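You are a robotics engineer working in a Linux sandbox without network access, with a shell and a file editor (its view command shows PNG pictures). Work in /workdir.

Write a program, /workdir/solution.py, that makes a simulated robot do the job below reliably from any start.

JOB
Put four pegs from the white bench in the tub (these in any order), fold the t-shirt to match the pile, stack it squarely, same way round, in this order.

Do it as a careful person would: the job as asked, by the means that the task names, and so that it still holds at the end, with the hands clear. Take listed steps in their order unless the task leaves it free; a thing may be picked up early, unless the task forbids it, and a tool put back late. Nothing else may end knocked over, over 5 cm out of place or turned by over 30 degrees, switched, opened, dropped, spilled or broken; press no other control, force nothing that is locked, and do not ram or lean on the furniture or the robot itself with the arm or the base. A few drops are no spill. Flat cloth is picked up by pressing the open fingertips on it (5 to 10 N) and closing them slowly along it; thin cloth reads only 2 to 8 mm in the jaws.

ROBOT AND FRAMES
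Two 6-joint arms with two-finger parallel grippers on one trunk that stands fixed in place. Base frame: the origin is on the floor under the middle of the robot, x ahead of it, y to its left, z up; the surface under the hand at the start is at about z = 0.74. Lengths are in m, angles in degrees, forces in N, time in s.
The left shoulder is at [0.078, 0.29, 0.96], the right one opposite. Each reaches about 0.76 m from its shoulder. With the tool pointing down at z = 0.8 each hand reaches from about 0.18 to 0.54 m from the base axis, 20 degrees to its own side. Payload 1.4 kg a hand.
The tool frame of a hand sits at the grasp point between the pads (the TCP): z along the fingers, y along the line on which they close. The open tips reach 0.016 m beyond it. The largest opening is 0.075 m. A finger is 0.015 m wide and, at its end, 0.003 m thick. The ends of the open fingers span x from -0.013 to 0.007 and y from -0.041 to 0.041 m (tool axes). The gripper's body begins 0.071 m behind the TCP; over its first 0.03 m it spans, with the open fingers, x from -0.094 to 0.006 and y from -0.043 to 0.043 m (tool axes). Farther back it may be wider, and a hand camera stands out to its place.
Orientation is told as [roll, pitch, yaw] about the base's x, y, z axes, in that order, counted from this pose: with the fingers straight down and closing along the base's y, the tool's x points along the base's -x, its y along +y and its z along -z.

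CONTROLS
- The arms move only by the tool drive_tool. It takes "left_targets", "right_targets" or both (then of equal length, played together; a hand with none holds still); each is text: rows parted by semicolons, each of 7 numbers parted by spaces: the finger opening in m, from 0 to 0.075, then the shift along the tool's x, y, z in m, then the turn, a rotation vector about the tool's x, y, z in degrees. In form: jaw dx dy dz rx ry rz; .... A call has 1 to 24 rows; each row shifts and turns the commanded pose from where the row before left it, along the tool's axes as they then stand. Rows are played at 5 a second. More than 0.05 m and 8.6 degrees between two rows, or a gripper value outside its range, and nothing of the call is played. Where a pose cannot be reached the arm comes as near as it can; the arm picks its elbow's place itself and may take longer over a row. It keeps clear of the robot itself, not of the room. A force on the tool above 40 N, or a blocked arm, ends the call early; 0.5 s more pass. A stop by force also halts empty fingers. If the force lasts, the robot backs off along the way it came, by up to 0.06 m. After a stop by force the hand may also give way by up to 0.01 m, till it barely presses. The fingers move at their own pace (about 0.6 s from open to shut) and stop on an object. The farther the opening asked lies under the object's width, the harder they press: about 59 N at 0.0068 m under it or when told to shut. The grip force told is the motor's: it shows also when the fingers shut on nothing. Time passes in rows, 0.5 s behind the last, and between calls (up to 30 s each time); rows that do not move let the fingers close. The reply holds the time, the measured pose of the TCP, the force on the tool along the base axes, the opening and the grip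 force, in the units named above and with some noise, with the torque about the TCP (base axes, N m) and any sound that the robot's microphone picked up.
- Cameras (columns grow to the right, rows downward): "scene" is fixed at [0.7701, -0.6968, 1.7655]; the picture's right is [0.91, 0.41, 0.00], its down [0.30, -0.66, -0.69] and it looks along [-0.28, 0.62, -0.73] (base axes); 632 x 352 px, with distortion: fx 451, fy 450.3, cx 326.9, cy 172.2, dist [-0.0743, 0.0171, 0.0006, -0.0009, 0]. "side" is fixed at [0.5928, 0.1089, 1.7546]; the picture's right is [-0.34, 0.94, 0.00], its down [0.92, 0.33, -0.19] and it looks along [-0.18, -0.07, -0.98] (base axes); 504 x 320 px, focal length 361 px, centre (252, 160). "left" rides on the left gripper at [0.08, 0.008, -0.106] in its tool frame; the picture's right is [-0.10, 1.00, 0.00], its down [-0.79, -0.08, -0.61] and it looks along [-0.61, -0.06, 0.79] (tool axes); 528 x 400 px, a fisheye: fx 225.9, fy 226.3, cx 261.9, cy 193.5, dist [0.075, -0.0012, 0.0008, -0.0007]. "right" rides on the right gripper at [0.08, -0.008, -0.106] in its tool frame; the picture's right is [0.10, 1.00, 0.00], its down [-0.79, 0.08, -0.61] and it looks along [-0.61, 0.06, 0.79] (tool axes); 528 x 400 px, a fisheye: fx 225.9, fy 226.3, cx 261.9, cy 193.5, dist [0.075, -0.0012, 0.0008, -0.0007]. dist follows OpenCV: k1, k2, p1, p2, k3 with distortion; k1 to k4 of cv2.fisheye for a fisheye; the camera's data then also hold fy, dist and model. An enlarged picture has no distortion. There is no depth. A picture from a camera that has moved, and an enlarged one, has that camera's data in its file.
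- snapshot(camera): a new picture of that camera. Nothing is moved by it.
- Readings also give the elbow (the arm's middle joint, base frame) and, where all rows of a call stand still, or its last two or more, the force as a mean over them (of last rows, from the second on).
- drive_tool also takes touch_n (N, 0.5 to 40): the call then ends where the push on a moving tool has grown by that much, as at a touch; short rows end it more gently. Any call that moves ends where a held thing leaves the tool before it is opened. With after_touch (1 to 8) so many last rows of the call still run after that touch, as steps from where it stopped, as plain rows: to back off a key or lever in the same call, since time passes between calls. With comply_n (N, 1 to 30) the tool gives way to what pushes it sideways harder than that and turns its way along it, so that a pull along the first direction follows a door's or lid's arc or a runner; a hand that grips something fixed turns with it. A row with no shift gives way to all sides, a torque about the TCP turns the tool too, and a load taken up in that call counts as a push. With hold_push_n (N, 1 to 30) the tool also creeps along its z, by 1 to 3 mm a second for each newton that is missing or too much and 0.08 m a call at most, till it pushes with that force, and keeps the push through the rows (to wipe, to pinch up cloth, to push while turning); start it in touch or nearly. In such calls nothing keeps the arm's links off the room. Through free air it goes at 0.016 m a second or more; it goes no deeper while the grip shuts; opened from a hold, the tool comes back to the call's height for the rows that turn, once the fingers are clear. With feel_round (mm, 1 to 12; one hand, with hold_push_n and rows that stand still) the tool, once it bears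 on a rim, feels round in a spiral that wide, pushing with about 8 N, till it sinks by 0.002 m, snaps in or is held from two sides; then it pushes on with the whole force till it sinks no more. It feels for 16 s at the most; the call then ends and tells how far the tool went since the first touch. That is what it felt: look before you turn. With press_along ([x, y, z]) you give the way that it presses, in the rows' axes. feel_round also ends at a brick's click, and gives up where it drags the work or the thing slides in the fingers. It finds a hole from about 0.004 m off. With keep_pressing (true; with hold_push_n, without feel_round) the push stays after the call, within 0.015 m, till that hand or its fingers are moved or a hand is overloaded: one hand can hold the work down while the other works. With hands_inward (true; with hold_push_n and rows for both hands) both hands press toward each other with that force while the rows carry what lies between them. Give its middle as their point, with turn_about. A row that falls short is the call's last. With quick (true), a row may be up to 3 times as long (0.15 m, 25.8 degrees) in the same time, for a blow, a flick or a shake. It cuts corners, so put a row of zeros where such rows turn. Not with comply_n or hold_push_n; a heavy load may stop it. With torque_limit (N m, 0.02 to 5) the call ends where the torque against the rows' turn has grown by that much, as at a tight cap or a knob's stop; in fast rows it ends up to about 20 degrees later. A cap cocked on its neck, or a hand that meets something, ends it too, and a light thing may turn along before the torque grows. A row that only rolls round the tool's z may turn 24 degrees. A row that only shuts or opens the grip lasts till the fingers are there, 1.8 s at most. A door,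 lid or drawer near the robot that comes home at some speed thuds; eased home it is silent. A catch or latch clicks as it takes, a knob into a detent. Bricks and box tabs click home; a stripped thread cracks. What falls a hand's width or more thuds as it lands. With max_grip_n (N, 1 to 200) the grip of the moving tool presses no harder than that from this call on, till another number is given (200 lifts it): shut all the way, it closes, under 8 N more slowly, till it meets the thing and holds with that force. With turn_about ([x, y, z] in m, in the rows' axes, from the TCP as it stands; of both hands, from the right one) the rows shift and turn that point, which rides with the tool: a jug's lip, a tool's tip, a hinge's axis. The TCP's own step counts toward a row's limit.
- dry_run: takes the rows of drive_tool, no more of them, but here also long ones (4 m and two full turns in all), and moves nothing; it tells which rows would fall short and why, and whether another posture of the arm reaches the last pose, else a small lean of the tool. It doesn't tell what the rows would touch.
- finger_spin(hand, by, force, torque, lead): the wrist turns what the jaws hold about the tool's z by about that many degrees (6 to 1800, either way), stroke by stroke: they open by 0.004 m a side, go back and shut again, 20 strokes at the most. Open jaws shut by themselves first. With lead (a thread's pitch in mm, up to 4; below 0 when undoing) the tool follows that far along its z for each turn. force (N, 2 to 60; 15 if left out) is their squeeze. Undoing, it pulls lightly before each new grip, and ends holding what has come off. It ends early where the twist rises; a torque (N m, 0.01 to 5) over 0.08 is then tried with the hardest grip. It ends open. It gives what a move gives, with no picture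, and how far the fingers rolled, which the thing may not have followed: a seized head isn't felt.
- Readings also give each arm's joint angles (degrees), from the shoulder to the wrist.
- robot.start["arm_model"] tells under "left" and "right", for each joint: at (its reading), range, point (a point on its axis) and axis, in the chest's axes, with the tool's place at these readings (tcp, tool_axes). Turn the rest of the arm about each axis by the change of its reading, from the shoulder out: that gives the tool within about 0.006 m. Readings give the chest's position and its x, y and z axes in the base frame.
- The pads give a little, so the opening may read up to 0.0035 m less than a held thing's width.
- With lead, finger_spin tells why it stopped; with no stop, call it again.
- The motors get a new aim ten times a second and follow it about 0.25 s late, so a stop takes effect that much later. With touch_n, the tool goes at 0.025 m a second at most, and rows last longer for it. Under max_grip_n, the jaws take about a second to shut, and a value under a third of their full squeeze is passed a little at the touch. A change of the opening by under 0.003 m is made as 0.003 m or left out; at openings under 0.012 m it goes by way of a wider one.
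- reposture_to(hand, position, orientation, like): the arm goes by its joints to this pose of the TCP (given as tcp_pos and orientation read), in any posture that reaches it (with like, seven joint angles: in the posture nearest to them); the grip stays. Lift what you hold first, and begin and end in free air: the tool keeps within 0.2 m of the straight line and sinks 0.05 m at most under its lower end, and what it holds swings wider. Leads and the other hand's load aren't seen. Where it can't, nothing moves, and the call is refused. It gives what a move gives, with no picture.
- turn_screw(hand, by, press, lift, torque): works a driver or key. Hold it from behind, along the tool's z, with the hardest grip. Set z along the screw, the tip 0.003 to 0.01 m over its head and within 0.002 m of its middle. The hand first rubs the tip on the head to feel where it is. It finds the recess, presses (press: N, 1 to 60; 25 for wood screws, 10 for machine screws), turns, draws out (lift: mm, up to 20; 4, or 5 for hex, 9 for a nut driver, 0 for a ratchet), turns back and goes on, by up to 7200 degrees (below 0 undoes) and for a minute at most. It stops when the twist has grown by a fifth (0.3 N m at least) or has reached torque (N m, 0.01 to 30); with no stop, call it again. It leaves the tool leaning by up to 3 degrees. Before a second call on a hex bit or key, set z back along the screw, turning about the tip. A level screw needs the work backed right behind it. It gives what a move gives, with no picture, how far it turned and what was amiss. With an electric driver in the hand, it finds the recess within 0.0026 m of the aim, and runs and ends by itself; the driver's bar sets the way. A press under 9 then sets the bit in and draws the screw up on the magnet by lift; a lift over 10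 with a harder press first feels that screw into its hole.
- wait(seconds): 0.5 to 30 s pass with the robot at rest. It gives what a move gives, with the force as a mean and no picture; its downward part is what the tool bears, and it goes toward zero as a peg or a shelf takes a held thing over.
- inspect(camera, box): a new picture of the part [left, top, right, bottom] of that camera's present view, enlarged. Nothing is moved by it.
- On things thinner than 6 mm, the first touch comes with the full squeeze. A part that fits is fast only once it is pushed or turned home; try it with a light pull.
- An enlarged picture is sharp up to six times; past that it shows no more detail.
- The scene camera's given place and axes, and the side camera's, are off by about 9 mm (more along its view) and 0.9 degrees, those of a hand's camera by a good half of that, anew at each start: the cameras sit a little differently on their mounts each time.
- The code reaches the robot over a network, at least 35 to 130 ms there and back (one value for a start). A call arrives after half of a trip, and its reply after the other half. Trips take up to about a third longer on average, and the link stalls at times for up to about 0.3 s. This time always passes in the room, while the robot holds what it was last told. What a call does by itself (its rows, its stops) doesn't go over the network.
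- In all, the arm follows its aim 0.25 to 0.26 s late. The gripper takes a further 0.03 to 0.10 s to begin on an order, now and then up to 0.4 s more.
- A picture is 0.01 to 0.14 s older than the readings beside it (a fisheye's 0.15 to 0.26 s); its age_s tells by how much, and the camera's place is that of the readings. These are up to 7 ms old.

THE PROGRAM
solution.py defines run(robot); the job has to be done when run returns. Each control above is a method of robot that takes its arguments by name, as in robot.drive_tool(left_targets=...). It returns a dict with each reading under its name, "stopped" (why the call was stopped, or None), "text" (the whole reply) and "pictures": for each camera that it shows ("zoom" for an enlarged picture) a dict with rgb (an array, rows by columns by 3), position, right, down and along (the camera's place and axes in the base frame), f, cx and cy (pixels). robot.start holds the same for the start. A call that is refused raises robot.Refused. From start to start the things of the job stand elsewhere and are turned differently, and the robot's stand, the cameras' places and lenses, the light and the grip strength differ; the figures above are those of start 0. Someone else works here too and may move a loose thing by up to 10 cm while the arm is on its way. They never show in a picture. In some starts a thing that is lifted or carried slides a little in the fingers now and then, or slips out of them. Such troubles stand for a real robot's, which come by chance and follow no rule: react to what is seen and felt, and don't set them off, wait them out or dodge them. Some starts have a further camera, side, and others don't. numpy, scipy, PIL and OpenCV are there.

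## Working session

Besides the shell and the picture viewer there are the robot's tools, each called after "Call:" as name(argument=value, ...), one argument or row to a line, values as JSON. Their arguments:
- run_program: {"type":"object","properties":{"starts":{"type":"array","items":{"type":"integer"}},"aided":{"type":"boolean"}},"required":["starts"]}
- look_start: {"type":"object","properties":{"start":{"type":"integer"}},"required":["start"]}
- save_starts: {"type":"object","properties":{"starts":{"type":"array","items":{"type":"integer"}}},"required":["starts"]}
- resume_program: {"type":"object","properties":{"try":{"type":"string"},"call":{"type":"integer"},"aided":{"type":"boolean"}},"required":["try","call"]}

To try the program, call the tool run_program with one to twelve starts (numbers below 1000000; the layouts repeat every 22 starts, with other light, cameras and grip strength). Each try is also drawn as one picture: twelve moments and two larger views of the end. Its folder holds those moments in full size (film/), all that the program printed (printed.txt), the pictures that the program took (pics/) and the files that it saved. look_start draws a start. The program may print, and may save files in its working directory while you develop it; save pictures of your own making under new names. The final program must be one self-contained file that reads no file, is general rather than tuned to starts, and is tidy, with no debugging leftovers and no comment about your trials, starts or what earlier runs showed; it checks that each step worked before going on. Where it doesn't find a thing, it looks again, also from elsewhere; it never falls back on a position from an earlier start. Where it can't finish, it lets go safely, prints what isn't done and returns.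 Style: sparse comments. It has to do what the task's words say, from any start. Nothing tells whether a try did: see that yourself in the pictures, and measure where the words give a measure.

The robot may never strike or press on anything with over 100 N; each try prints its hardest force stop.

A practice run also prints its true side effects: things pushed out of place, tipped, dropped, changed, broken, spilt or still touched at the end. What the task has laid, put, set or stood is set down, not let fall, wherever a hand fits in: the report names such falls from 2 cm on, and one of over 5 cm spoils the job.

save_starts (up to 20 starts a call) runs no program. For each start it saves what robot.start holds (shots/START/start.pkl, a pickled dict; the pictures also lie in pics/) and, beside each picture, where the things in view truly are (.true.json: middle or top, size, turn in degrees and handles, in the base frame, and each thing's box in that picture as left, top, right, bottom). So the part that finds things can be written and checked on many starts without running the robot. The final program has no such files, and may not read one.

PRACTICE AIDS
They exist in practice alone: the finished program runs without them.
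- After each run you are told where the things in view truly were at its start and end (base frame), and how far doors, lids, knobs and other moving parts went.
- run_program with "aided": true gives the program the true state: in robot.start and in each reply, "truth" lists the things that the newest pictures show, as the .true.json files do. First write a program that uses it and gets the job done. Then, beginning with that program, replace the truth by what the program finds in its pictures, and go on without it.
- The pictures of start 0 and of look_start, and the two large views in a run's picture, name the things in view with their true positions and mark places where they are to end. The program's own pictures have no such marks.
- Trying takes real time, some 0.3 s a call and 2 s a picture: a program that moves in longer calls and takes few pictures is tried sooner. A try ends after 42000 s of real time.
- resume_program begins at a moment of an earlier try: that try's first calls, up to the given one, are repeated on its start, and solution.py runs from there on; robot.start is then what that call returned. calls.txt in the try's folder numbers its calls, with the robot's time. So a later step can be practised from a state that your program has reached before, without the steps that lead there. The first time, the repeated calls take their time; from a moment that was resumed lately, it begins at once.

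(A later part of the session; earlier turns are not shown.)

```bash
cd /workdir; cat pv.py; cat tmp/tf.py; cat exp/devlib.py exp/main.py; grep -h -E "^ *[0-9.]+ +(packet|lies|pile|tow|tugs)" runs/026_*/log.txt | head -5; head -3 runs/026_start110/log.txt
```

```text
# pv.py <dirs> [n=1]: packet before the tow (own frame) and after it (pile frame), contrast raised
exec(open('/workdir/show.py').read().split("if __name__")[0])
K=dict(cols=4,res=.00075,n=1,pre=1);K.update({a.split('=')[0]:eval(a.split('=')[1]) for a in sys.argv[1:] if '=' in a});ims=[];L=[];R=K['res']
def framed(v,f,z):
    X,Y=np.meshgrid(np.arange(.165,-.165,-R),np.arange(.16,-.16,-R),indexing='ij');p=v.project(at(f.world(np.dstack([X,Y])),z)).astype(np.float32)
    im=cv2.remap(v.rgb,p,None,cv2.INTER_CUBIC).astype(np.float32);im=cv2.GaussianBlur(im,(0,0),1);im=im+1.3*(im-cv2.GaussianBlur(im,(0,0),5));g=np.median(im[(abs(X)<.1)&(abs(Y)<.1)][:,1])
    im=np.clip(im*165/g,0,255).astype(np.uint8)[...,::-1].copy()
    for k,c in((0,(255,0,0)),(.025,(0,0,255))): cv2.polylines(im,[np.int32(([.165,.16]-corners_of(PILE_HALF+k))[:,::-1]/R)],True,c)
    return im
for d in [a for a in sys.argv[1:] if '=' not in a]:
    S=steps(d);name=d.split('start')[-1];k=0
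    for i,s in enumerate(S):
        if s['label']=='packet':
            c=s['lines'][-1];k=0
            if K['pre'] and any(q['label']=='tow' for q in S[i:i+2]) or K['pre']>1: ims.append(framed(s['sights'][-1],Frame(c.mean(0),heading(c[0]-c[1])),.755));L.append(name+' packet')
        if s['label']=='lies':
            k+=1
            if k<=K['n'] or K['n']<0 and(k==1 or not any(q['label']=='lies' for q in S[i+1:i+3])): ims.append(framed(s['sights'][-1],Frame(*s['pile']),.792));L.append(name+' lies %d'%k)
mont(ims,K['cols'],'/workdir/v/a.png',L)
exec(open('/workdir/show.py').read().split("if __name__")[0])
import glob
from scipy.optimize import least_squares
E={'026_start110':-4.5,'026_start112':8,'026_start118':-8,'026_start120':7,'026_start121':-2.5,'026_start128':1.5,'026_start130':7,'023_start5':-4.8};D=[]
for k,e in E.items():
    s=[s for s in steps('runs/'+k) if s['label']=='tow'][0];c=s['lines'][-2];P=Frame(c.mean(0),heading(c[0]-c[1]));T=s['lines'][-1][:15,:2];pile=Frame(*s['pile']);D.append((k,e,P,T,pile))
    print(k,P.yaw,P.local(T[0]),pile.yaw,len(s['lines'][-1]),wrap(heading(np.diff(T,axis=0))-pile.yaw).round())
def sim(P,T,L,b,off=(0,0)):
    g=P.local(T[0]);a=heading(g-off)+b;th=P.yaw+a
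    for d in np.diff(T,axis=0): th=heading(d)+2*np.degrees(np.arctan(np.tan(np.radians(wrap(th-heading(d)))/2)*np.exp(-norm(d)/L)))
    return th-a
for L in(.1,.13,.16,.19,.23,.27,.32):
    r=np.array([wrap(sim(P,T,L,0)-pile.yaw) for k,e,P,T,pile in D]);print(L,r.round(1),(r-[d[1] for d in D]).std().round(1))
f=lambda x:[wrap(sim(P,T,*x)-pile.yaw)-e for k,e,P,T,pile in D];r=least_squares(f,[.19,0]);print(r.x,r.fun.round(1))
import pickle;pickle.dump([(k,e,P.origin,P.yaw,T,p.origin,p.yaw) for k,e,P,T,p in D],open('tmp/tows.pkl','wb'))
ims=[]
for k,e,P,T,pile in D:
    im=np.full((300,480,3),255,np.uint8);px=lambda p:np.int32(([.75,.25]-np.array(p))[:,::-1]/.0022)
    for f,c in((P,(0,150,0)),(pile,(255,0,0))): cv2.polylines(im,[px(f.world(corners_of(PILE_HALF)))],True,c)
    g=P.local(T[0])
    for n in(8,11):
        y=sim(P,T[:n+1],*r.x);cv2.polylines(im,[px(Frame(T[n],y).world(corners_of(PILE_HALF)-g))],True,(170,170,170))
    cv2.polylines(im,[px(T)],False,(0,0,255));ims.append(im)
mont(ims,3,'v/a.png',['%s %s'%d[:2] for d in D])
import time, traceback, pickle
np.set_printoptions(precision=3,suppress=True,linewidth=200)
_T0=time.time(); _S={'t':0,'n':0,'truth':None,'lines':[]}
def _f(x):
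    if isinstance(x,(float,np.floating)): return round(float(x),4)
    if isinstance(x,(list,tuple)): return [_f(y) for y in x]
    return x
def log(*a):
    with open('log.txt','a') as f: print('[%d %.0fs %.0f]'%(_S['n'],_S['t'],time.time()-_T0),*map(_f,a),file=f)
class Spy:
    def __init__(s,r):
        s.r=r; s.start=dict(r.start); s.Refused=r.Refused; _S['truth']=r.start.get('truth'); _S['robot']=s
        _S['model']=s.start.get('arm_model')
    def __getattr__(s,k):
        def f(**kw):
            _S['n']+=1
            o=getattr(s.r,k)(**kw)
            _S['t']=o.get('time_s',_S['t'])
            if 'truth' in o and any(t['name']=='teal t-shirt' for t in o['truth']): _S['truth']=o['truth']
            for l in o['text'].split('\n'):
                if k in('drive_tool','wait','reposture_to') and not l.startswith(('left_','right_','chest','time_s')) and l and 'allow a turn' not in l and 'stops so far' not in l: log('  >',l[:400])
            return o
        return f
_REC=[]
def keep(name,now):
    if len(_REC)<20 and 'BOT' not in globals():
        _REC.append((name,{k:v for k,v in now.items() if k not in('pictures','truth')},now['pictures'][name]))
        if len(_REC)==20: pickle.dump((dict(_REC[0][1],arm_model=_S['model']),_REC),open('rec.pkl','wb'))
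def shirt():
    t=[t for t in _S['truth'] or [] if t['name']=='teal t-shirt']; return t[0] if t else None
def _dump(label,sights,**more):
    V=[dict({k:v for k,v in s.__dict__.items() if k not in('masks','colour')},clear=np.packbits(s.masks['clear']>0)) for s in sights]
    with open('steps.pkl','ab') as f: pickle.dump(dict(label=label,n=_S['n'],t=_S['t'],sights=V,lines=_S['lines'],truth=shirt(),**more),f)
    _S['lines']=[]
def draw(points,label=None,bench=None):
    _S['lines'].append(np.array(points))
    if label:
        _dump(label,bench.sights,pile=bench.pile and(bench.pile.origin,bench.pile.yaw),outline=None if bench.shirt is None else bench.grid.outline(bench.shirt).points)
        t=shirt()
        if t: log('truth',{k:v for k,v in t.items() if k not in('name','centre','corners','box')})
def held(tag):
    if 'BOT' in globals(): log(tag,[BOT.held(h) for h in HANDS])
    if tag!='pinch': _dump(tag,[_S['eyes'].look(c) for c in (['scene'] if tag=='hang' else ['scene','right','left','side'])])
def in_time(job):
    return job.tries[job.shirt.work]<V.get('steps',99) and time.time()-_T0<V.get('limit',9e9)+{'loose':0,'one side':400,'strip':800,'packet':2200}[job.shirt.stage] or 0
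def prepare(job):
    B=job.bench;_S['eyes']=B.eyes
    if 'BOT' in globals():
        V.clear();V.update(getattr(BOT,'V',{}))
        if not BOT.pegs: B.survey();B.find_edge();B.eyes.errors={0:0};job.pegs.stored=4
    log('variant',V)
def finish(job,undone):
    if job.bench.pile: draw(job.bench.pile.world(corners_of(PILE_HALF)),'end',job.bench)
    log('END',undone,job.tries[job.shirt.work],BOT.score() if 'BOT' in globals() else '')
def checkpoint(job):
    B=job.bench
    if B.pile and 'BOT' not in globals(): pickle.dump((_S['model'],B.eyes.errors,[job.body.arm[h].bias for h in HANDS],B.edge.origin,B.edge.yaw,B.pile.origin,B.pile.yaw),open('state.pkl','wb'))
[0 0s 0] variant {'limit': 7400}
[0 0s 0] STEP Bench.get_bearings loose
[5 2s 18] seen [['tub', array([0.365, 0.318]), 166], ['pile', array([ 0.435, -0.59 ]), -16]] 0.7488
```

```bash
cd /workdir; cat src/d_see.py src/e_bench.py
```

```text
# ---------------------------------------------------------------- seeing

COLOURS = {
    "cloth": lambda r, g, b: (g > 1.3 * r + 0.015) & (b > 1.2 * r) & (g > 0.78 * b),
    "red": lambda r, g, b: (r > 1.55 * g + 0.03) & (r > 1.5 * b) & (g - b < 0.33 * (r - g)),
    "yellow": lambda r, g, b: (b < 0.58 * g - 0.012) & (g > 0.62 * r) & (r > 0.95 * g),
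    "ochre": lambda r, g, b: (b < 0.8 * g - 0.012) & (r > 0.92 * g) & (r < 1.3 * g) & (g > 0.35),
    "floor": lambda r, g, b: (r > 1.2 * g + 0.01) & (g > 1.12 * b),
    "white": lambda r, g, b: (g > 0.4) & (r < 1.2 * g) & (g < 1.15 * r) & (g < 1.3 * b) & (b < 1.2 * g),
}
MARK_HEIGHT = {"peg": BENCH + 0.008, "tub": BENCH + 0.028, "print": BENCH + 0.04}

Mark = namedtuple("Mark", "kind frame ray")
Outline = namedtuple("Outline", "points normals")
Match = namedtuple("Match", "score frame found")


class Grid:
    """A metric raster over a part of the bench."""

    def __init__(self, low, high, step):
        self.low, self.step = np.array(low, float), step
        self.xy = np.dstack(np.meshgrid(*(np.arange(a, b, step) for a, b in zip(low, high)), indexing="ij"))

    def sample(self, image, points):
        cells = np.moveaxis((np.asarray(points) - self.low) / self.step, -1, 0)
        return ndimage.map_coordinates(image.astype(np.float32), cells.reshape(2, -1), order=1).reshape(cells.shape[1:])

    def within(self, frame, half):
        return (abs(frame.local(self.xy)) < half).all(-1)

    def blobs(self, mask, least):
        """The connected parts of a mask that have at least this area, the largest first."""
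        _, labels, stats, _ = cv2.connectedComponentsWithStats(mask.astype(np.uint8))
        areas = stats[:, cv2.CC_STAT_AREA] * self.step ** 2
        return [labels == k for k in np.argsort(-areas) if k and areas[k] >= least]

    def outline(self, mask):
        rings = cv2.findContours(mask.astype(np.uint8), cv2.RETR_EXTERNAL, cv2.CHAIN_APPROX_NONE)[0]
        ring = self.low + max(rings, key=len)[:, 0, ::-1] * self.step
        points, normals = outline_of(ndimage.gaussian_filter1d(ring, 1, axis=0, mode="wrap"))
        return Outline(points + normals * self.step / 2, normals)


def morph(mask, operation, cells):
    disc = cv2.getStructuringElement(cv2.MORPH_ELLIPSE, (2 * cells + 1,) * 2)
    return cv2.morphologyEx(mask.astype(np.uint8), operation, disc) > 0


def filled(mask, convex=False):
    solid = np.zeros(mask.shape, np.uint8)
    for ring in cv2.findContours(mask.astype(np.uint8), cv2.RETR_EXTERNAL, cv2.CHAIN_APPROX_SIMPLE)[0]:
        cv2.fillPoly(solid, [cv2.convexHull(ring) if convex else ring], 1)
    return solid > 0


def box_of(points):
    """The least rectangle round the points: a frame along its length, and its size."""
    centre, size, angle = cv2.minAreaRect(np.float32(points))
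    return Frame(centre, angle + 90 * (size[0] < size[1])), np.sort(size)[::-1]


def corners_of(half):
    return np.array([[1, 1], [-1, 1], [-1, -1], [1, -1]]) * half


def outline_of(polygon):
    """Points a centimetre apart along a closed line, anticlockwise, with outward normals."""
    ring = np.vstack([polygon, polygon[:1]])
    if cv2.contourArea(np.float32(ring), True) < 0:
        ring = ring[::-1]
    along = np.r_[0, np.cumsum(norm(np.diff(ring, axis=0)))]
    marks = np.linspace(0, along[-1], max(int(along[-1] / 0.01), 4), endpoint=False)
    points = np.c_[np.interp(marks, along, ring[:, 0]), np.interp(marks, along, ring[:, 1])]
    return Outline(points, way(heading(np.roll(points, -1, 0) - np.roll(points, 1, 0)) - 90))


def settle(outline, shape, frame):
    """Slides a shape onto those stretches of an outline that nearly agree with it."""
    tree = cKDTree(np.c_[shape.points, 0.02 * shape.normals])
    for reach in (0.03, 0.022, 0.016, 0.014, 0.014):
        points = frame.local(outline.points)
        gap, near = tree.query(np.c_[points, 0.02 * outline.normals @ frame.axes.T])
        normals, weight = shape.normals[near], np.maximum(1 - (gap / reach) ** 2, 0)
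        slope = np.c_[normals, points[:, 0] * normals[:, 1] - points[:, 1] * normals[:, 0]] * weight[:, None]
        miss = ((points - shape.points[near]) * normals).sum(1)
        step = np.linalg.solve(slope.T @ slope + np.diag([0.3, 0.3, 0.01]), slope.T @ (miss * weight))
        frame = Frame(frame.world(step[:2]), frame.yaw + np.degrees(step[2]))
    ring = np.float32(shape.points)
    beyond = sum(cv2.pointPolygonTest(ring, point, True) < -0.018 for point in points.tolist())
    seen = cKDTree(np.c_[points, 0.02 * outline.normals @ frame.axes.T]).query(tree.data)[0] < 0.017
    return Match(0.01 * (np.maximum(1 - (gap / 0.02) ** 2, 0).sum() - 0.5 * beyond), frame, seen)


def matches(outline, shape, count=8):
    """The best ways to lay a shape on an outline, by letting edges of like direction vote."""
    centre, middle = outline.points.mean(0), shape.points.mean(0)
    turns = np.round((heading(outline.normals)[:, None] - heading(shape.normals)) / 4).astype(int)
    turns = (turns[..., None] + np.arange(-2, 3)) % 90
    turned = np.array([Frame((0, 0), 4 * k).world(shape.points - middle) for k in range(90)])
    cells = (outline.points - centre)[:, None, None] - turned[turns, np.arange(len(shape.points))[:, None]]
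    cells = np.round(cells / 0.01).astype(int) + 32
    keep = ((cells >= 0) & (cells < 64)).all(-1)
    votes = np.bincount((turns * 4096 + cells[..., 0] * 64 + cells[..., 1])[keep], minlength=90 * 4096)
    votes = cv2.blur(votes.reshape(-1, 64).astype(np.float32), (3, 3)).reshape(90, 64, 64)
    found = []
    for _ in range(count):
        k, i, j = np.unravel_index(votes.argmax(), votes.shape)
        votes[np.arange(k - 3, k + 4) % 90, max(i - 5, 0):i + 6, max(j - 5, 0):j + 6] = 0
        guess = Frame(centre + 0.01 * np.array([i - 32, j - 32]), 4 * k)
        found.append(settle(outline, shape, Frame(guess.world(-middle), guess.yaw)))
    return sorted(found, key=lambda match: -match.score)


class Sight(View):
    """A picture together with the arms' posture, sorted into colours."""

    def __init__(self, picture, name, body):
        super().__init__(picture, name)
        self.joints, self.jaws = {h: body.joints(h) for h in HANDS}, {h: body.width(h) for h in HANDS}
        pos, axes = body.reading(name) if name in HANDS else (np.zeros(3), np.eye(3))
        self.mount = axes.T @ (self.pos - pos), axes.T @ self.axes
        self.seat = name, name in HANDS and abs(self.joints[name] - PARK).max() < 4
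        self.masks = {}
        patch = self.project(at(Grid((0.3, -0.65), (0.8, 0.4), 0.02).xy, BENCH))
        patch = self.rgb[tuple(patch[self.inside(patch)].astype(int).T[::-1])]
        patch = patch if len(patch) > 20 else self.rgb[::8, ::8].reshape(-1, 3)
        white = np.median(patch[patch.min(1) >= np.percentile(patch.min(1), 80)], 0)
        self.colour = np.moveaxis(self.rgb / np.float32(np.maximum(white, 1)), -1, 0)
        self.masks["clear"] = self.unhidden(body)

    def unhidden(self, body):
        """Where neither an arm, the trunk nor a shelf over the bench is in the way."""
        clear = np.ones(self.rgb.shape[:2], np.float32)
        ring = way(np.arange(0, 360, 30))
        edge = outline_of(corners_of(TRUNK_HALF)).points
        shapes = [np.vstack([at(edge, TRUNK_TOP), at(edge, TRUNK_TOP - 0.04)])]
        for hand in HANDS:
            balls = body.arm[hand].balls(self.joints[hand], self.jaws[hand])
            if hand == self.name:
                pos, axes = body.reading(hand)
                finger = np.array([[-0.004, 0.022], [0.005, 0.022], [0.034, -0.05], [0.022, -0.1], [-0.004, -0.15]])
                finger = finger + [self.jaws[hand] / 2, 0]
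                for part in (finger, finger * [-1, 1], np.vstack([finger[2:], finger[:1:-1] * [-1, 1]])):
                    shapes.append(pos + 0.006 * axes[:, 0] + outline_of(part).points @ axes[:, 1:].T)
                balls = balls[:9]
            for ball in balls:
                ray = unit(ball[:3] - self.pos)
                across = unit(np.cross(ray, [0.6, 0.8, 0.01]))
                shapes.append(ball[:3] + (ball[3] + 0.015) * ring @ [across, np.cross(ray, across)])
        brown = morph((self.mask("floor") + self.mask("yellow") > 0) & (self.name not in HANDS), cv2.MORPH_CLOSE, 2)
        for ring in cv2.findContours(brown.astype(np.uint8), cv2.RETR_EXTERNAL, cv2.CHAIN_APPROX_SIMPLE)[0]:
            spots = np.float32(self.ground(ring[:, 0]))
            if spots[:, 0].min() > 0.4 and cv2.contourArea(spots) > 0.05 and not self.inside(ring, 1).all():
                cv2.fillPoly(clear, [ring], 0)
                cv2.fillPoly(self.mask("yellow"), [ring], 0)
        for pixels in map(self.project, shapes):
            pixels = pixels[pixels[:, 0] > -9e3]
            if len(pixels) > 2:
                cv2.fillConvexPoly(clear, cv2.convexHull(np.int32(pixels)), 0)
        return clear

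    def mask(self, colour):
        if colour not in self.masks:
            if colour == "garment":
                mask = filled(morph(self.mask("cloth"), cv2.MORPH_CLOSE, 1))
            elif colour == "tub":
                mask = filled(morph(self.mask("yellow"), cv2.MORPH_CLOSE, 2), convex=True)
            elif colour == "print":
                mask = self.mask("ochre") * filled(morph(self.mask("cloth"), cv2.MORPH_CLOSE, 2), convex=True)
            elif colour == "peg":
                mask = self.mask("red") > self.mask("tub")
            else:
                mask = COLOURS[colour](*self.colour)
            self.masks[colour] = mask.astype(np.float32)
        return self.masks[colour]

    def map(self, colours, grid, z):
        """These masks as they fall on the grid at height z."""
        pixels = self.project(at(grid.xy, z)).astype(np.float32)
        return [cv2.remap(self.mask(colour), pixels, None, cv2.INTER_LINEAR) for colour in colours]

    def marks(self, kinds=tuple(MARK_HEIGHT)):
        """The pegs, the tub and the yellow of a shirt's print, where they are wholly in view."""
        found = []
        for kind in kinds:
            mask = morph(self.mask(kind), cv2.MORPH_CLOSE, 2).astype(np.uint8)
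            for ring in cv2.findContours(mask, cv2.RETR_EXTERNAL, cv2.CHAIN_APPROX_NONE)[0]:
                ring = ring[:, 0]
                if len(ring) < 14 or not self.inside(ring, 2).all() or not self.mask("clear")[tuple(ring.T[::-1])].all():
                    continue
                hull = self.ground(cv2.convexHull(ring)[:, 0], MARK_HEIGHT[kind])
                box, (length, width) = box_of(hull)
                fits = {"peg": 0.05 < length < 0.115 and 0.007 < width < 0.048,
                        "tub": 0.11 < length < 0.22 and 0.085 < width < 0.19,
                        "print": 0.09 < length < 0.18 and 0.018 < width < 0.06}[kind]
                if fits and 0.1 < box.origin[0] < 0.9 and abs(box.origin[1]) < 0.8 \
                        and self.local_rays(ring)[:, 2].min() > 0.52:
                    mass = cv2.moments(np.float32(hull * 1000))
                    centre = np.array([mass["m10"], mass["m01"]]) / mass["m00"] / 1000
                    yaw = heading([mass["mu20"] - mass["mu02"], 2 * mass["mu11"]]) / 2
                    found.append(Mark(kind, Frame(centre, yaw), unit(at(centre, MARK_HEIGHT[kind]) - self.pos) @ self.axes))
        return found


def footprint(sights, colour, grid, heights, unseen=0.0):
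    """How surely each cell has the colour at all these heights; steep views count the most."""
    total, weights = unseen * 1e-6, 1e-6
    for sight in sights:
        shown, clear = np.min([sight.map((colour, "clear"), grid, z) for z in heights], 0)
        slant = ((grid.xy - sight.pos[:2]) ** 2).sum(-1) / (sight.pos[2] - BENCH) ** 2
        weight = (clear > 0.99) / (0.15 + slant)
        total, weights = total + shown * weight, weights + weight
    return total / weights


class Eyes:
    """Takes pictures, and works out from shared marks where the cameras and the hands truly are."""

    def __init__(self, body):
        self.body = body
        self.cameras = [name for name in ("side", "scene") + HANDS if name in body.now["pictures"]]
        self.errors, self.mounts = {}, {}

    def camera_pose(self, name, joints, mount, error):
        pos, axes = self.body.arm[name].forward(joints) if name in HANDS else (np.zeros(3), np.eye(3))
        return pos + axes @ (mount[0] + error[3:]), axes @ mount[1] @ turn(error[:3])

    def correct(self, sight):
        error = self.errors.get(sight.seat, np.zeros(6))
        sight.pos, sight.axes = self.camera_pose(sight.name, sight.joints.get(sight.name), sight.mount, error)
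        return sight

    def look(self, name):
        self.body.call("snapshot", camera=name)
        keep(name, self.body.now)  #DEV
        sight = Sight(self.body.now["pictures"][name], name, self.body)
        self.mounts[name] = sight.mount
        return self.correct(sight)

    def overview(self):
        return [self.look(name) for name in self.cameras]

    def postures(self, hand, low, high, count):
        """Free postures of one arm with its hand inside a box, and where its camera is in each."""
        arm, dice = self.body.arm[hand], np.random.default_rng(0)
        pos = dice.uniform(low, high, (count, 3))
        out = arm.bearing(pos)
        axes = facing(out + dice.uniform(-100, 100, count), dice.uniform(0, 55, count), out + dice.normal(0, 25, count))
        joints, room = arm.solve(pos, axes)
        joints = joints[room.min(1) > 8]
        joints = joints[np.minimum(*self.body.gaps({hand: joints}, dict.fromkeys(HANDS, OPEN))[hand]).min(1) > 0.045]
        return joints, *self.camera_pose(hand, joints, self.mounts[hand], np.zeros(6))

    def viewpoints(self, hand, marks, count):
        """Unlike working postures of one arm from which its camera sees many of the marks."""
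        middle, half = np.array([0.45, 0.075 * SIGN[hand], 0.99]), np.array([0.2, 0.275, 0.11])
        joints, pos, axes = self.postures(hand, middle - half, middle + half, 1500)
        lines = (marks - pos[:, None]) @ axes
        x, y, z = np.moveaxis(unit(lines), -1, 0)
        worth = (((z > 0.66) & (y > -0.62) & (y < 0.5 * abs(x) - 0.28)) / np.sqrt(norm(lines))).sum(1) + 0.01
        chosen, novelty = [], np.full(len(joints), 90.0)
        for _ in range(count):
            chosen.append(joints[np.argmax(worth * novelty ** 2)])
            novelty = np.minimum(novelty, norm(joints - chosen[-1]))
        return sorted(chosen, key=lambda q: -q[5])

    def lookout(self, hand, point):
        """The posture from which a hand's camera sees all round a point, most steeply and closely."""
        joints, pos, axes = self.postures(hand, point + [-0.2, -0.2, 0.22], point + [0.2, 0.2, 0.42], 12000)
        if not len(joints):
            raise Failure("the hand cannot get there to look")
        ring = at(point[:2] + 0.165 * way(np.arange(0, 360, 20)), point[2])
        x, y, _ = np.moveaxis(unit((ring - pos[:, None]) @ axes), -1, 0)
        hidden = np.max([-0.68 - y, y - 0.8 * abs(x) + 0.13, abs(x) - 0.8, 0 * x], (0, 2))
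        return joints[np.argmin(3 * hidden + norm(pos[:, :2] - point[:2]) + 0.3 * pos[:, 2])]

    def pair_marks(self, sights, reach):
        """Tells which marks in these pictures are the same thing."""
        things, sightings = [], []
        for sight in sights:
            marks = sight.marks()
            shifts = [xy - m.frame.origin for m in marks for kind, xy in things if kind == m.kind]
            shifts = np.array([shift for shift in shifts if norm(shift) < reach] or [np.zeros(2)])
            agreement = np.maximum(0.035 - norm(shifts[:, None] - shifts), 0).sum(1)
            shift = shifts[np.argmax(agreement - 0.1 * norm(shifts))]
            for mark in marks:
                gaps = [norm(xy - mark.frame.origin - shift) + (kind != mark.kind) for kind, xy in things]
                number = int(np.argmin(gaps + [0.045]))
                if number == len(things):
                    things.append((mark.kind, mark.frame.origin + shift))
                sightings.append((sight, number, mark.ray))
        return things, sightings

    def calibrate(self, sights):
        """Fits the joints' offsets, the cameras' seats and the marks' places to all sightings at once."""
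        for reach in (0.1, 0.02):
            things, sightings = self.pair_marks(sights, reach)
            if len(sightings) < len(things) + 6:
                raise Failure("too few things are in view to calibrate on")
            groups = {}
            for sight, number, ray in sightings:
                groups.setdefault(sight.seat, []).append((sight, sight.joints.get(sight.name, 0), number, ray))
            groups = {seat: [np.array(column) for column in zip(*rows)] for seat, rows in groups.items()}
            places = np.array([at(xy, MARK_HEIGHT[kind]) for kind, xy in things])
            spread = np.concatenate([[1.0, 1.4, 1.6, 2.1, 1.4, 2.1] * 2]
                                    + [np.repeat([0.4, 0.003] if name in HANDS else [0.55, 0.007], 3) for name, _ in groups]
                                    + [[0.05, 0.05, 0.001 if kind == "peg" else 0.004] for kind, _ in things])

            def misfit(x):
                bias, errors, shifts = np.split(x * spread, [12, 12 + 6 * len(groups)])
                self.errors = dict(zip(groups, errors.reshape(-1, 6)))
                for hand, offsets in zip(HANDS, bias.reshape(2, 6)):
                    self.body.arm[hand].bias = offsets
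                parts = [x]
                for seat, (seen_in, joints, numbers, rays) in groups.items():
                    pos, axes = self.camera_pose(seat[0], joints, seen_in[0].mount, self.errors[seat])
                    lines = (places + shifts.reshape(-1, 3))[numbers] - pos
                    blur = np.array([0.001 if things[k][0] == "peg" else 0.003 for k in numbers])
                    miss = (unit(lines) - apply(axes, rays)) / np.hypot(0.002, blur / norm(lines))[:, None]
                    parts.append((miss / (1 + (miss ** 2).sum(1, keepdims=True) / 9) ** 0.35).ravel())
                return np.concatenate(parts)

            misfit(optimize.least_squares(misfit, np.zeros(len(spread)), max_nfev=60).x)
            for sight in sights:
                self.correct(sight)
# ---------------------------------------------------------------- what lies on the bench

PEG_HALF = np.array([0.039, 0.009])
TUB_HALF = np.array([0.065, 0.055])
TUB_RIM = BENCH + 0.05
PILE_HALF = np.array([0.118, 0.105])
PILE_TOP = BENCH + 0.041
PRINT_PLACE = -0.04


def distance_to(points, frame, half):
    return norm(np.maximum(abs(frame.local(points)) - half, 0))


class Bench:
    """Where the pegs, the tub, the pile and the shirt were seen last."""

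    def __init__(self, body):
        self.body = body
        self.eyes = Eyes(body)
        self.grid = Grid((0.08, -0.86), (0.9, 0.68), 0.003)
        self.edge = Frame((0.16, 0), 0)
        self.sights, self.pegs = [], []
        self.tub = self.pile = self.shirt = None
        self.pile_fit, self.pile_covered = 0.0, False

    def survey(self):
        """Parks the arms and looks at the whole bench with every camera."""
        self.body.park()
        self.sights = self.eyes.overview()
        self.find_things()

    def get_bearings(self):
        """The first survey, with a round of closer looks that calibrates the cameras and the arms."""
        self.survey()
        marks = at([thing.origin for thing in self.find_pegs() + [self.tub] if thing] or [(0.5, 0)], BENCH)
        closer = []
        for hand in HANDS:
            for joints in self.eyes.viewpoints(hand, marks, 6):
                Move(self.body).swing({hand: joints, OTHER[hand]: PARK}).pause(4).play()
                closer.append(self.eyes.look(hand))
        self.survey()
        self.eyes.calibrate(self.sights + closer)
        log("bias", [self.body.arm[h].bias for h in HANDS])  #DEV
        self.find_edge()
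        self.pile = None
        self.find_things()
        if self.pile_fit < 0.75 or not self.tub or self.shirt is None:
            self.pile = None
            self.search()

    def look_closer(self, hand, xy, yaw=None, height=0.27):
        """A picture by one hand from above a place, or from as near to it as the arm gets."""
        arm = self.body.arm[hand]
        xy = arm.base + unit(xy - arm.base) * np.clip(0.6 * norm(xy - arm.base) + 0.11, 0.28, 0.55)
        plan = self.body.plan({hand: [Station(at(xy, BENCH + height), arm.bearing(xy) if yaw is None else yaw, SUPPLE)]})
        if not plan:
            raise Failure("the hand cannot get there to look")
        Move(self.body).begin(plan, 0.02).pause(3).play()
        return self.eyes.look(hand)

    def look_down(self, hand, point):
        """A picture by one hand from as straight above a point as the arm allows."""
        Move(self.body).swing({hand: self.eyes.lookout(hand, point), OTHER[hand]: PARK}, {hand: 0.015}).pause(7).play()
        return self.eyes.look(hand)

    def search(self):
        """Looks over the bench from other places too."""
        self.body.park()
        self.sights = self.eyes.overview()
        for hand in HANDS:
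            for x, y in ((0.3, 0.05), (0.6, 0.1), (0.55, 0.36), (0.32, 0.36)):
                with contextlib.suppress(Failure):
                    self.sights.append(self.look_closer(hand, np.array([x, y if hand == "left" else -1.5 * y])))
        self.find_things()

    def near(self, y):
        """The x at which the bench begins."""
        return (self.edge.axes[0] @ self.edge.origin - self.edge.axes[0, 1] * np.asarray(y)) / self.edge.axes[0, 0]

    def find_edge(self):
        floor, white = (footprint(self.sights, colour, self.grid, [BENCH]) > 0.5 for colour in ("floor", "white"))
        points = self.grid.xy[1:-4][floor[:-5] & ~floor[1:-4] & morph(white, cv2.MORPH_OPEN, 5)[5:]]
        points = points[(points[:, 1] > -0.65) & (points[:, 1] < 0.4) & (points[:, 0] < 0.6)]
        best = 50
        for yaw in np.arange(-60, 60.1, 1):
            depth = np.sort(points @ way(yaw))
            support = np.searchsorted(depth, depth + 0.01) - np.arange(len(depth))
            if len(depth) and support.max() > best:
                best, self.edge = support.max(), Frame(way(yaw) * (depth[support.argmax()] + 0.007), yaw)
        log("edge", self.edge.origin, self.edge.yaw, best)  #DEV

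    def find_things(self):
        grid, room = self.grid, self.body.room
        if not self.pile_covered:
            self.find_pile()
        self.shirt = self.find_shirt(self.sights)
        self.tub = self.tub and self.find_tub(Grid(self.tub.origin - 0.12, self.tub.origin + 0.12, 0.003)) or self.find_tub(grid)
        for name in ("tub", "pile", "shirt"):
            room.boxes.pop(name, None)
        if self.tub:
            room.boxes["tub"] = self.tub, TUB_HALF, BENCH, TUB_RIM
            room.wall = max(room.wall, self.tub.origin[1] + 0.075)
        if self.pile:
            room.boxes["pile"] = self.pile, PILE_HALF, BENCH, PILE_TOP + 0.02 * self.pile_covered
        log("seen", [(n, f.origin, round(f.yaw)) for n, f in [("tub", self.tub), ("pile", self.pile)] if f], self.pile_fit)  #DEV

    def find_shirt(self, sights):
        cloth = morph(footprint(sights, "garment", self.grid, [BENCH + 0.009]) > 0.55, cv2.MORPH_OPEN, 1)
        loose = cloth & ~self.grid.within(self.pile, PILE_HALF + 0.025) if self.pile else cloth
        for blob in self.grid.blobs(loose, 0.008):
            hull = filled(blob, convex=True)
            printed = hull & (footprint(sights, "print", self.grid, [BENCH + 0.012]) > 0.5)
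            if self.tub:
                printed &= ~self.grid.within(self.tub, TUB_HALF + 0.03)
            return filled(blob | hull & morph(morph(printed, cv2.MORPH_OPEN, 1), cv2.MORPH_DILATE, 19))
        return None

    def find_pegs(self):
        grid = self.grid
        red = morph(footprint(self.sights, "peg", grid, [BENCH + 0.009]) > 0.4, cv2.MORPH_CLOSE, 1)
        red &= self.edge.local(grid.xy)[..., 0] > -0.03
        if self.tub:
            red &= ~grid.within(self.tub, TUB_HALF - 0.004)
        self.pegs = [self.peg_in(blob) for blob in grid.blobs(red, 0.0005)]
        self.body.room.wall = max([self.body.room.wall] + [peg.origin[1] + 0.075 for peg in self.pegs])
        log("pegs", [(f.origin, round(f.yaw)) for f in self.pegs])  #DEV
        return self.pegs

    def peg_in(self, blob):
        box, (length, width) = box_of(self.grid.xy[blob])
        if length < 0.1 and width < 0.033:
            return box
        return matches(self.grid.outline(blob), outline_of(corners_of(PEG_HALF)), 3)[0].frame

    def find_tub(self, grid):
        yellow = footprint(self.sights, "tub", grid, [TUB_RIM - 0.025, TUB_RIM]) > 0.55
        for blob in grid.blobs(morph(yellow & (self.edge.local(grid.xy)[..., 0] > -0.03), cv2.MORPH_CLOSE, 3), 0.005):
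            box, size = box_of(grid.xy[blob])
            if abs(size - 2 * TUB_HALF).max() < 0.025 and blob.sum() == blob[1:-1, 1:-1].sum():
                return box
        return None

    def fit_pile(self, guess):
        """Moves the pattern of a folded shirt (cloth, print, bare bench around) to where the pictures suit it best."""
        grid = Grid(guess.origin - 0.25, guess.origin + 0.25, 0.005)
        cloth = 2 * footprint(self.sights, "cloth", grid, [PILE_TOP - 0.012], 0.5) - 1
        points = Grid((-0.15, -0.135), (0.151, 0.136), 0.015).xy.reshape(-1, 2)
        beyond, printed = (abs(points) - PILE_HALF).max(1), (abs(points - [PRINT_PLACE, 0]) < [0.058, 0.07]).all(1)
        pattern = np.where(printed, -0.5, np.clip(-beyond / 0.008, -1, 1))
        nudges, frame = np.array(list(itertools.product((0, -1, 1), repeat=3))), guess
        for size in (0.02, 0.014, 0.01, 0.007, 0.004, 0.002):
            frames = [Frame(frame.origin + size * nudge[:2], frame.yaw + 400 * size * nudge[2]) for nudge in nudges]
            blurred = cv2.GaussianBlur(cloth, (0, 0), 1 + 100 * size)
            frame = frames[np.argmax(grid.sample(blurred, [f.world(points) for f in frames]) @ pattern)]
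        return grid.sample(cloth, frame.world(points)) @ pattern / abs(pattern).sum(), frame

    def find_pile(self):
        """Follows the pile from where it was, or finds it by its print; its frame points from the fold to the collar."""
        fits = [self.fit_pile(self.pile)] if self.pile else []
        if all(fit < 0.7 for fit, _ in fits):
            prints = []
            for mark in (mark for sight in self.sights for mark in sight.marks(["print"])):
                if all(norm(mark.frame.origin - other.origin) > 0.05 for other in prints):
                    prints.append(mark.frame)
            guesses = [Frame(f.origin - PRINT_PLACE * way(f.yaw + side), f.yaw + side) for f in prints for side in (90, -90)]
            fits += [self.fit_pile(guess) for guess in guesses
                     if not self.pile or abs(wrap(guess.yaw - self.pile.yaw)) < 60 and norm(guess.origin - self.pile.origin) < 0.16]
        self.pile_fit, frame = max(fits, key=lambda fit: fit[0], default=(0, None))
        if self.pile_fit > 0.5:
            self.pile = frame

    def is_free(self, points):
        """Whether fingertips can come down on the bench at all of these places."""
        gaps = [distance_to(points, thing, half) - 0.03 for thing, half in ((self.tub, TUB_HALF), (self.pile, PILE_HALF)) if thing]
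        return np.min([self.edge.local(points)[:, 0], *gaps]) > 0

    def free_spot(self, wish, radius, pegs, weights=(1, 1)):
        """The clear place within the left arm's easy reach that is nearest to the wish."""
        spots = Grid((0.3, -0.05), (0.56, 0.381), 0.01).xy.reshape(-1, 2)
        gaps = [self.edge.local(spots)[:, 0]] + [distance_to(spots, peg, PEG_HALF) for peg in pegs]
        if self.shirt is not None:
            gaps.append(cKDTree(self.grid.xy[self.shirt][::7]).query(spots)[0])
        if "tub" in self.body.room.boxes:
            gaps.append(distance_to(spots, self.tub, TUB_HALF))
        return spots[np.argmin(norm((spots - wish) * weights) + 50 * np.maximum(radius - np.min(gaps, 0), 0))]

    def tub_has_moved(self, hand):
        """Whether the hand's camera shows bare bench where the tub was seen."""
        grid = Grid(self.tub.origin - 0.1, self.tub.origin + 0.1, 0.004)
        white, clear, tub = self.eyes.look(hand).map(("white", "clear", "tub"), grid, TUB_RIM - 0.015)
        log("tub moved?", (white * clear * (1 - tub))[grid.within(self.tub, TUB_HALF - 0.008)].mean())  #DEV
        return (white * clear * (1 - tub))[grid.within(self.tub, TUB_HALF - 0.008)].mean() > 0.12
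```

```bash
cd /workdir; export OPENBLAS_NUM_THREADS=1; python3 pv.py runs/026_start110 runs/026_start112 runs/026_start118 runs/026_start120 runs/026_start121 runs/026_start128 runs/026_start130 runs/023_start5; for d in runs/026_*; do echo $d; grep -E "\] (packet|lies|pile) " $d/log.txt | head -4 | cut -c1-260; done
```

```text
runs/026_start110
[230 379s 7998] pile [ 0.449 -0.592] -15.661 [ 0.47  -0.592] -15.661 [0.114 0.103]
[232 383s 8009] packet [0.405 0.115] 94.0 [0.119 0.104] 0.0151 0.9459 [[array([-0.005, -0.003]), -2.7629]] [array([-0.113, -0.1  ]), array([-0.101,  0.107])]
[242 412s 8767] lies 1 [ 0.014 -0.004] -4.0485 0.0217 [-0.121 -0.108] [0.146 0.11 ]
[251 427s 9015] lies 1 [ 0.009 -0.003] 0.8185 0.0106 [-0.122 -0.108] [0.14  0.109]
runs/026_start112
[165 277s 5647] pile [ 0.535 -0.454] 19.4649 [ 0.54  -0.465] 17.4649 [0.116 0.102]
[167 280s 5659] packet [0.414 0.111] 89.0 [0.113 0.109] 0.0057 0.9646 [[array([-0.025,  0.027]), -8.827]] [array([-0.109, -0.106]), array([-0.101,  0.104])]
[176 299s 6291] lies 1 [-0.016  0.014] 9.0437 0.0339 [-0.131 -0.101] [0.124 0.143]
[185 323s 7266] lies 1 [-0.012  0.023] 7.2004 0.0387 [-0.124 -0.097] [0.122 0.143]
runs/026_start116
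[183 301s 6404] pile [ 0.436 -0.449] 14.0301 [ 0.442 -0.453] 12.0301 [0.117 0.104]
[185 305s 6416] packet [0.408 0.122] 94.0 [0.117 0.111] 0.0054 0.9621 [[array([-0.004,  0.006]), -9.0346]] [array([-0.118, -0.105]), array([-0.102,  0.115])]
runs/026_start117
runs/026_start118
[210 323s 6300] pile [ 0.365 -0.627] -28.3921 [ 0.362 -0.638] -33.3921 [0.116 0.104]
[212 327s 6314] packet [0.417 0.09 ] 89.0 [0.127 0.11 ] 0.0035 0.9586 [[array([-0.031,  0.008]), -3.5919]] [array([-0.12 , -0.109]), array([-0.116,  0.109])]
[222 348s 7027] lies 1 [ 0.01  -0.019] -8.7396 0.0385 [-0.131 -0.148] [0.133 0.102]
[231 362s 7447] lies 1 [-0.001 -0.012] 2.7991 0.0181 [-0.131 -0.147] [0.128 0.1  ]
runs/026_start120
[194 329s 7161] pile [ 0.489 -0.547] 31.9315 [ 0.487 -0.551] 30.9315 [0.116 0.102]
[196 333s 7175] packet [0.412 0.1  ] 92.0 [0.124 0.109] 0.0069 0.962 [[array([-0.033, -0.003]), -2.2383]] [array([-0.119, -0.108]), array([-0.114,  0.109])]
[205 361s 8192] lies 1 [-0.015  0.01 ] 6.8414 0.0286 [-0.14  -0.104] [0.118 0.139]
[214 382s 8606] lies 1 [-0.015  0.013] 5.5431 0.0252 [-0.133 -0.102] [0.115 0.14 ]
runs/026_start121
[234 373s 7822] pile [ 0.473 -0.619] 0.7229 [ 0.477 -0.62 ] -1.2771 [0.118 0.102]
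[236 377s 7835] packet [0.414 0.088] 94.0 [0.115 0.108] 0.0041 0.9644 [[array([-0.015,  0.004]), -2.0311]] [array([-0.109, -0.103]), array([-0.102,  0.105])]
[246 397s 8391] lies 1 [ 0.007 -0.005] -1.8909 0.0103 [-0.121 -0.114] [0.136 0.11 ]
runs/026_start123
[304 410s 5835] pile [ 0.439 -0.529] -23.8672 [ 0.448 -0.535] -23.8672 [0.118 0.104]
[306 414s 5848] packet [0.398 0.121] 91.0 [0.132 0.106] 0.0033 0.9646 [[array([-0.02 ,  0.004]), -0.3973]] [array([-0.128, -0.101]), array([-0.123,  0.105])]
runs/026_start126
[197 315s 6300] pile [ 0.394 -0.526] 9.0111 [ 0.39  -0.535] 9.0111 [0.115 0.102]
[199 319s 6313] packet [0.419 0.072] 92.0 [0.121 0.117] 0.0054 0.9246 [[array([-0.024,  0.005]), -3.416]] [array([-0.111, -0.117]), array([-0.111,  0.112])]
runs/026_start128
[221 344s 5609] pile [ 0.382 -0.48 ] 14.8327 [ 0.39  -0.488] 12.8327 [0.113 0.101]
[223 347s 5620] packet [0.406 0.094] 94.0 [0.109 0.116] 0.0082 0.9691 [[array([-0.01 ,  0.018]), -4.0226]] [array([-0.106, -0.098]), array([-0.102,  0.112])]
[232 366s 6259] lies 1 [-0.002  0.001] -0.4357 0.0031 [-0.112 -0.116] [0.134 0.128]
[239 374s 6290] lies 1 [-0.001  0.001] -0.343 0.0021 [-0.112 -0.116] [0.135 0.128]
runs/026_start129
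runs/026_start130
[251 396s 7487] pile [ 0.497 -0.476] 18.1306 [ 0.504 -0.485] 16.1306 [0.116 0.101]
[253 400s 7499] packet [0.395 0.087] 93.0 [0.115 0.108] 0.0074 0.9765 [[array([-0.016,  0.006]), -4.8673]] [array([-0.105, -0.105]), array([-0.107,  0.102])]
[262 417s 8057] lies 1 [-0.011  0.006] 5.805 0.0225 [-0.127 -0.107] [0.127 0.14 ]
[271 432s 8385] lies 1 [-0.01   0.006] 5.175 0.0204 [-0.12  -0.107] [0.127 0.139]
```

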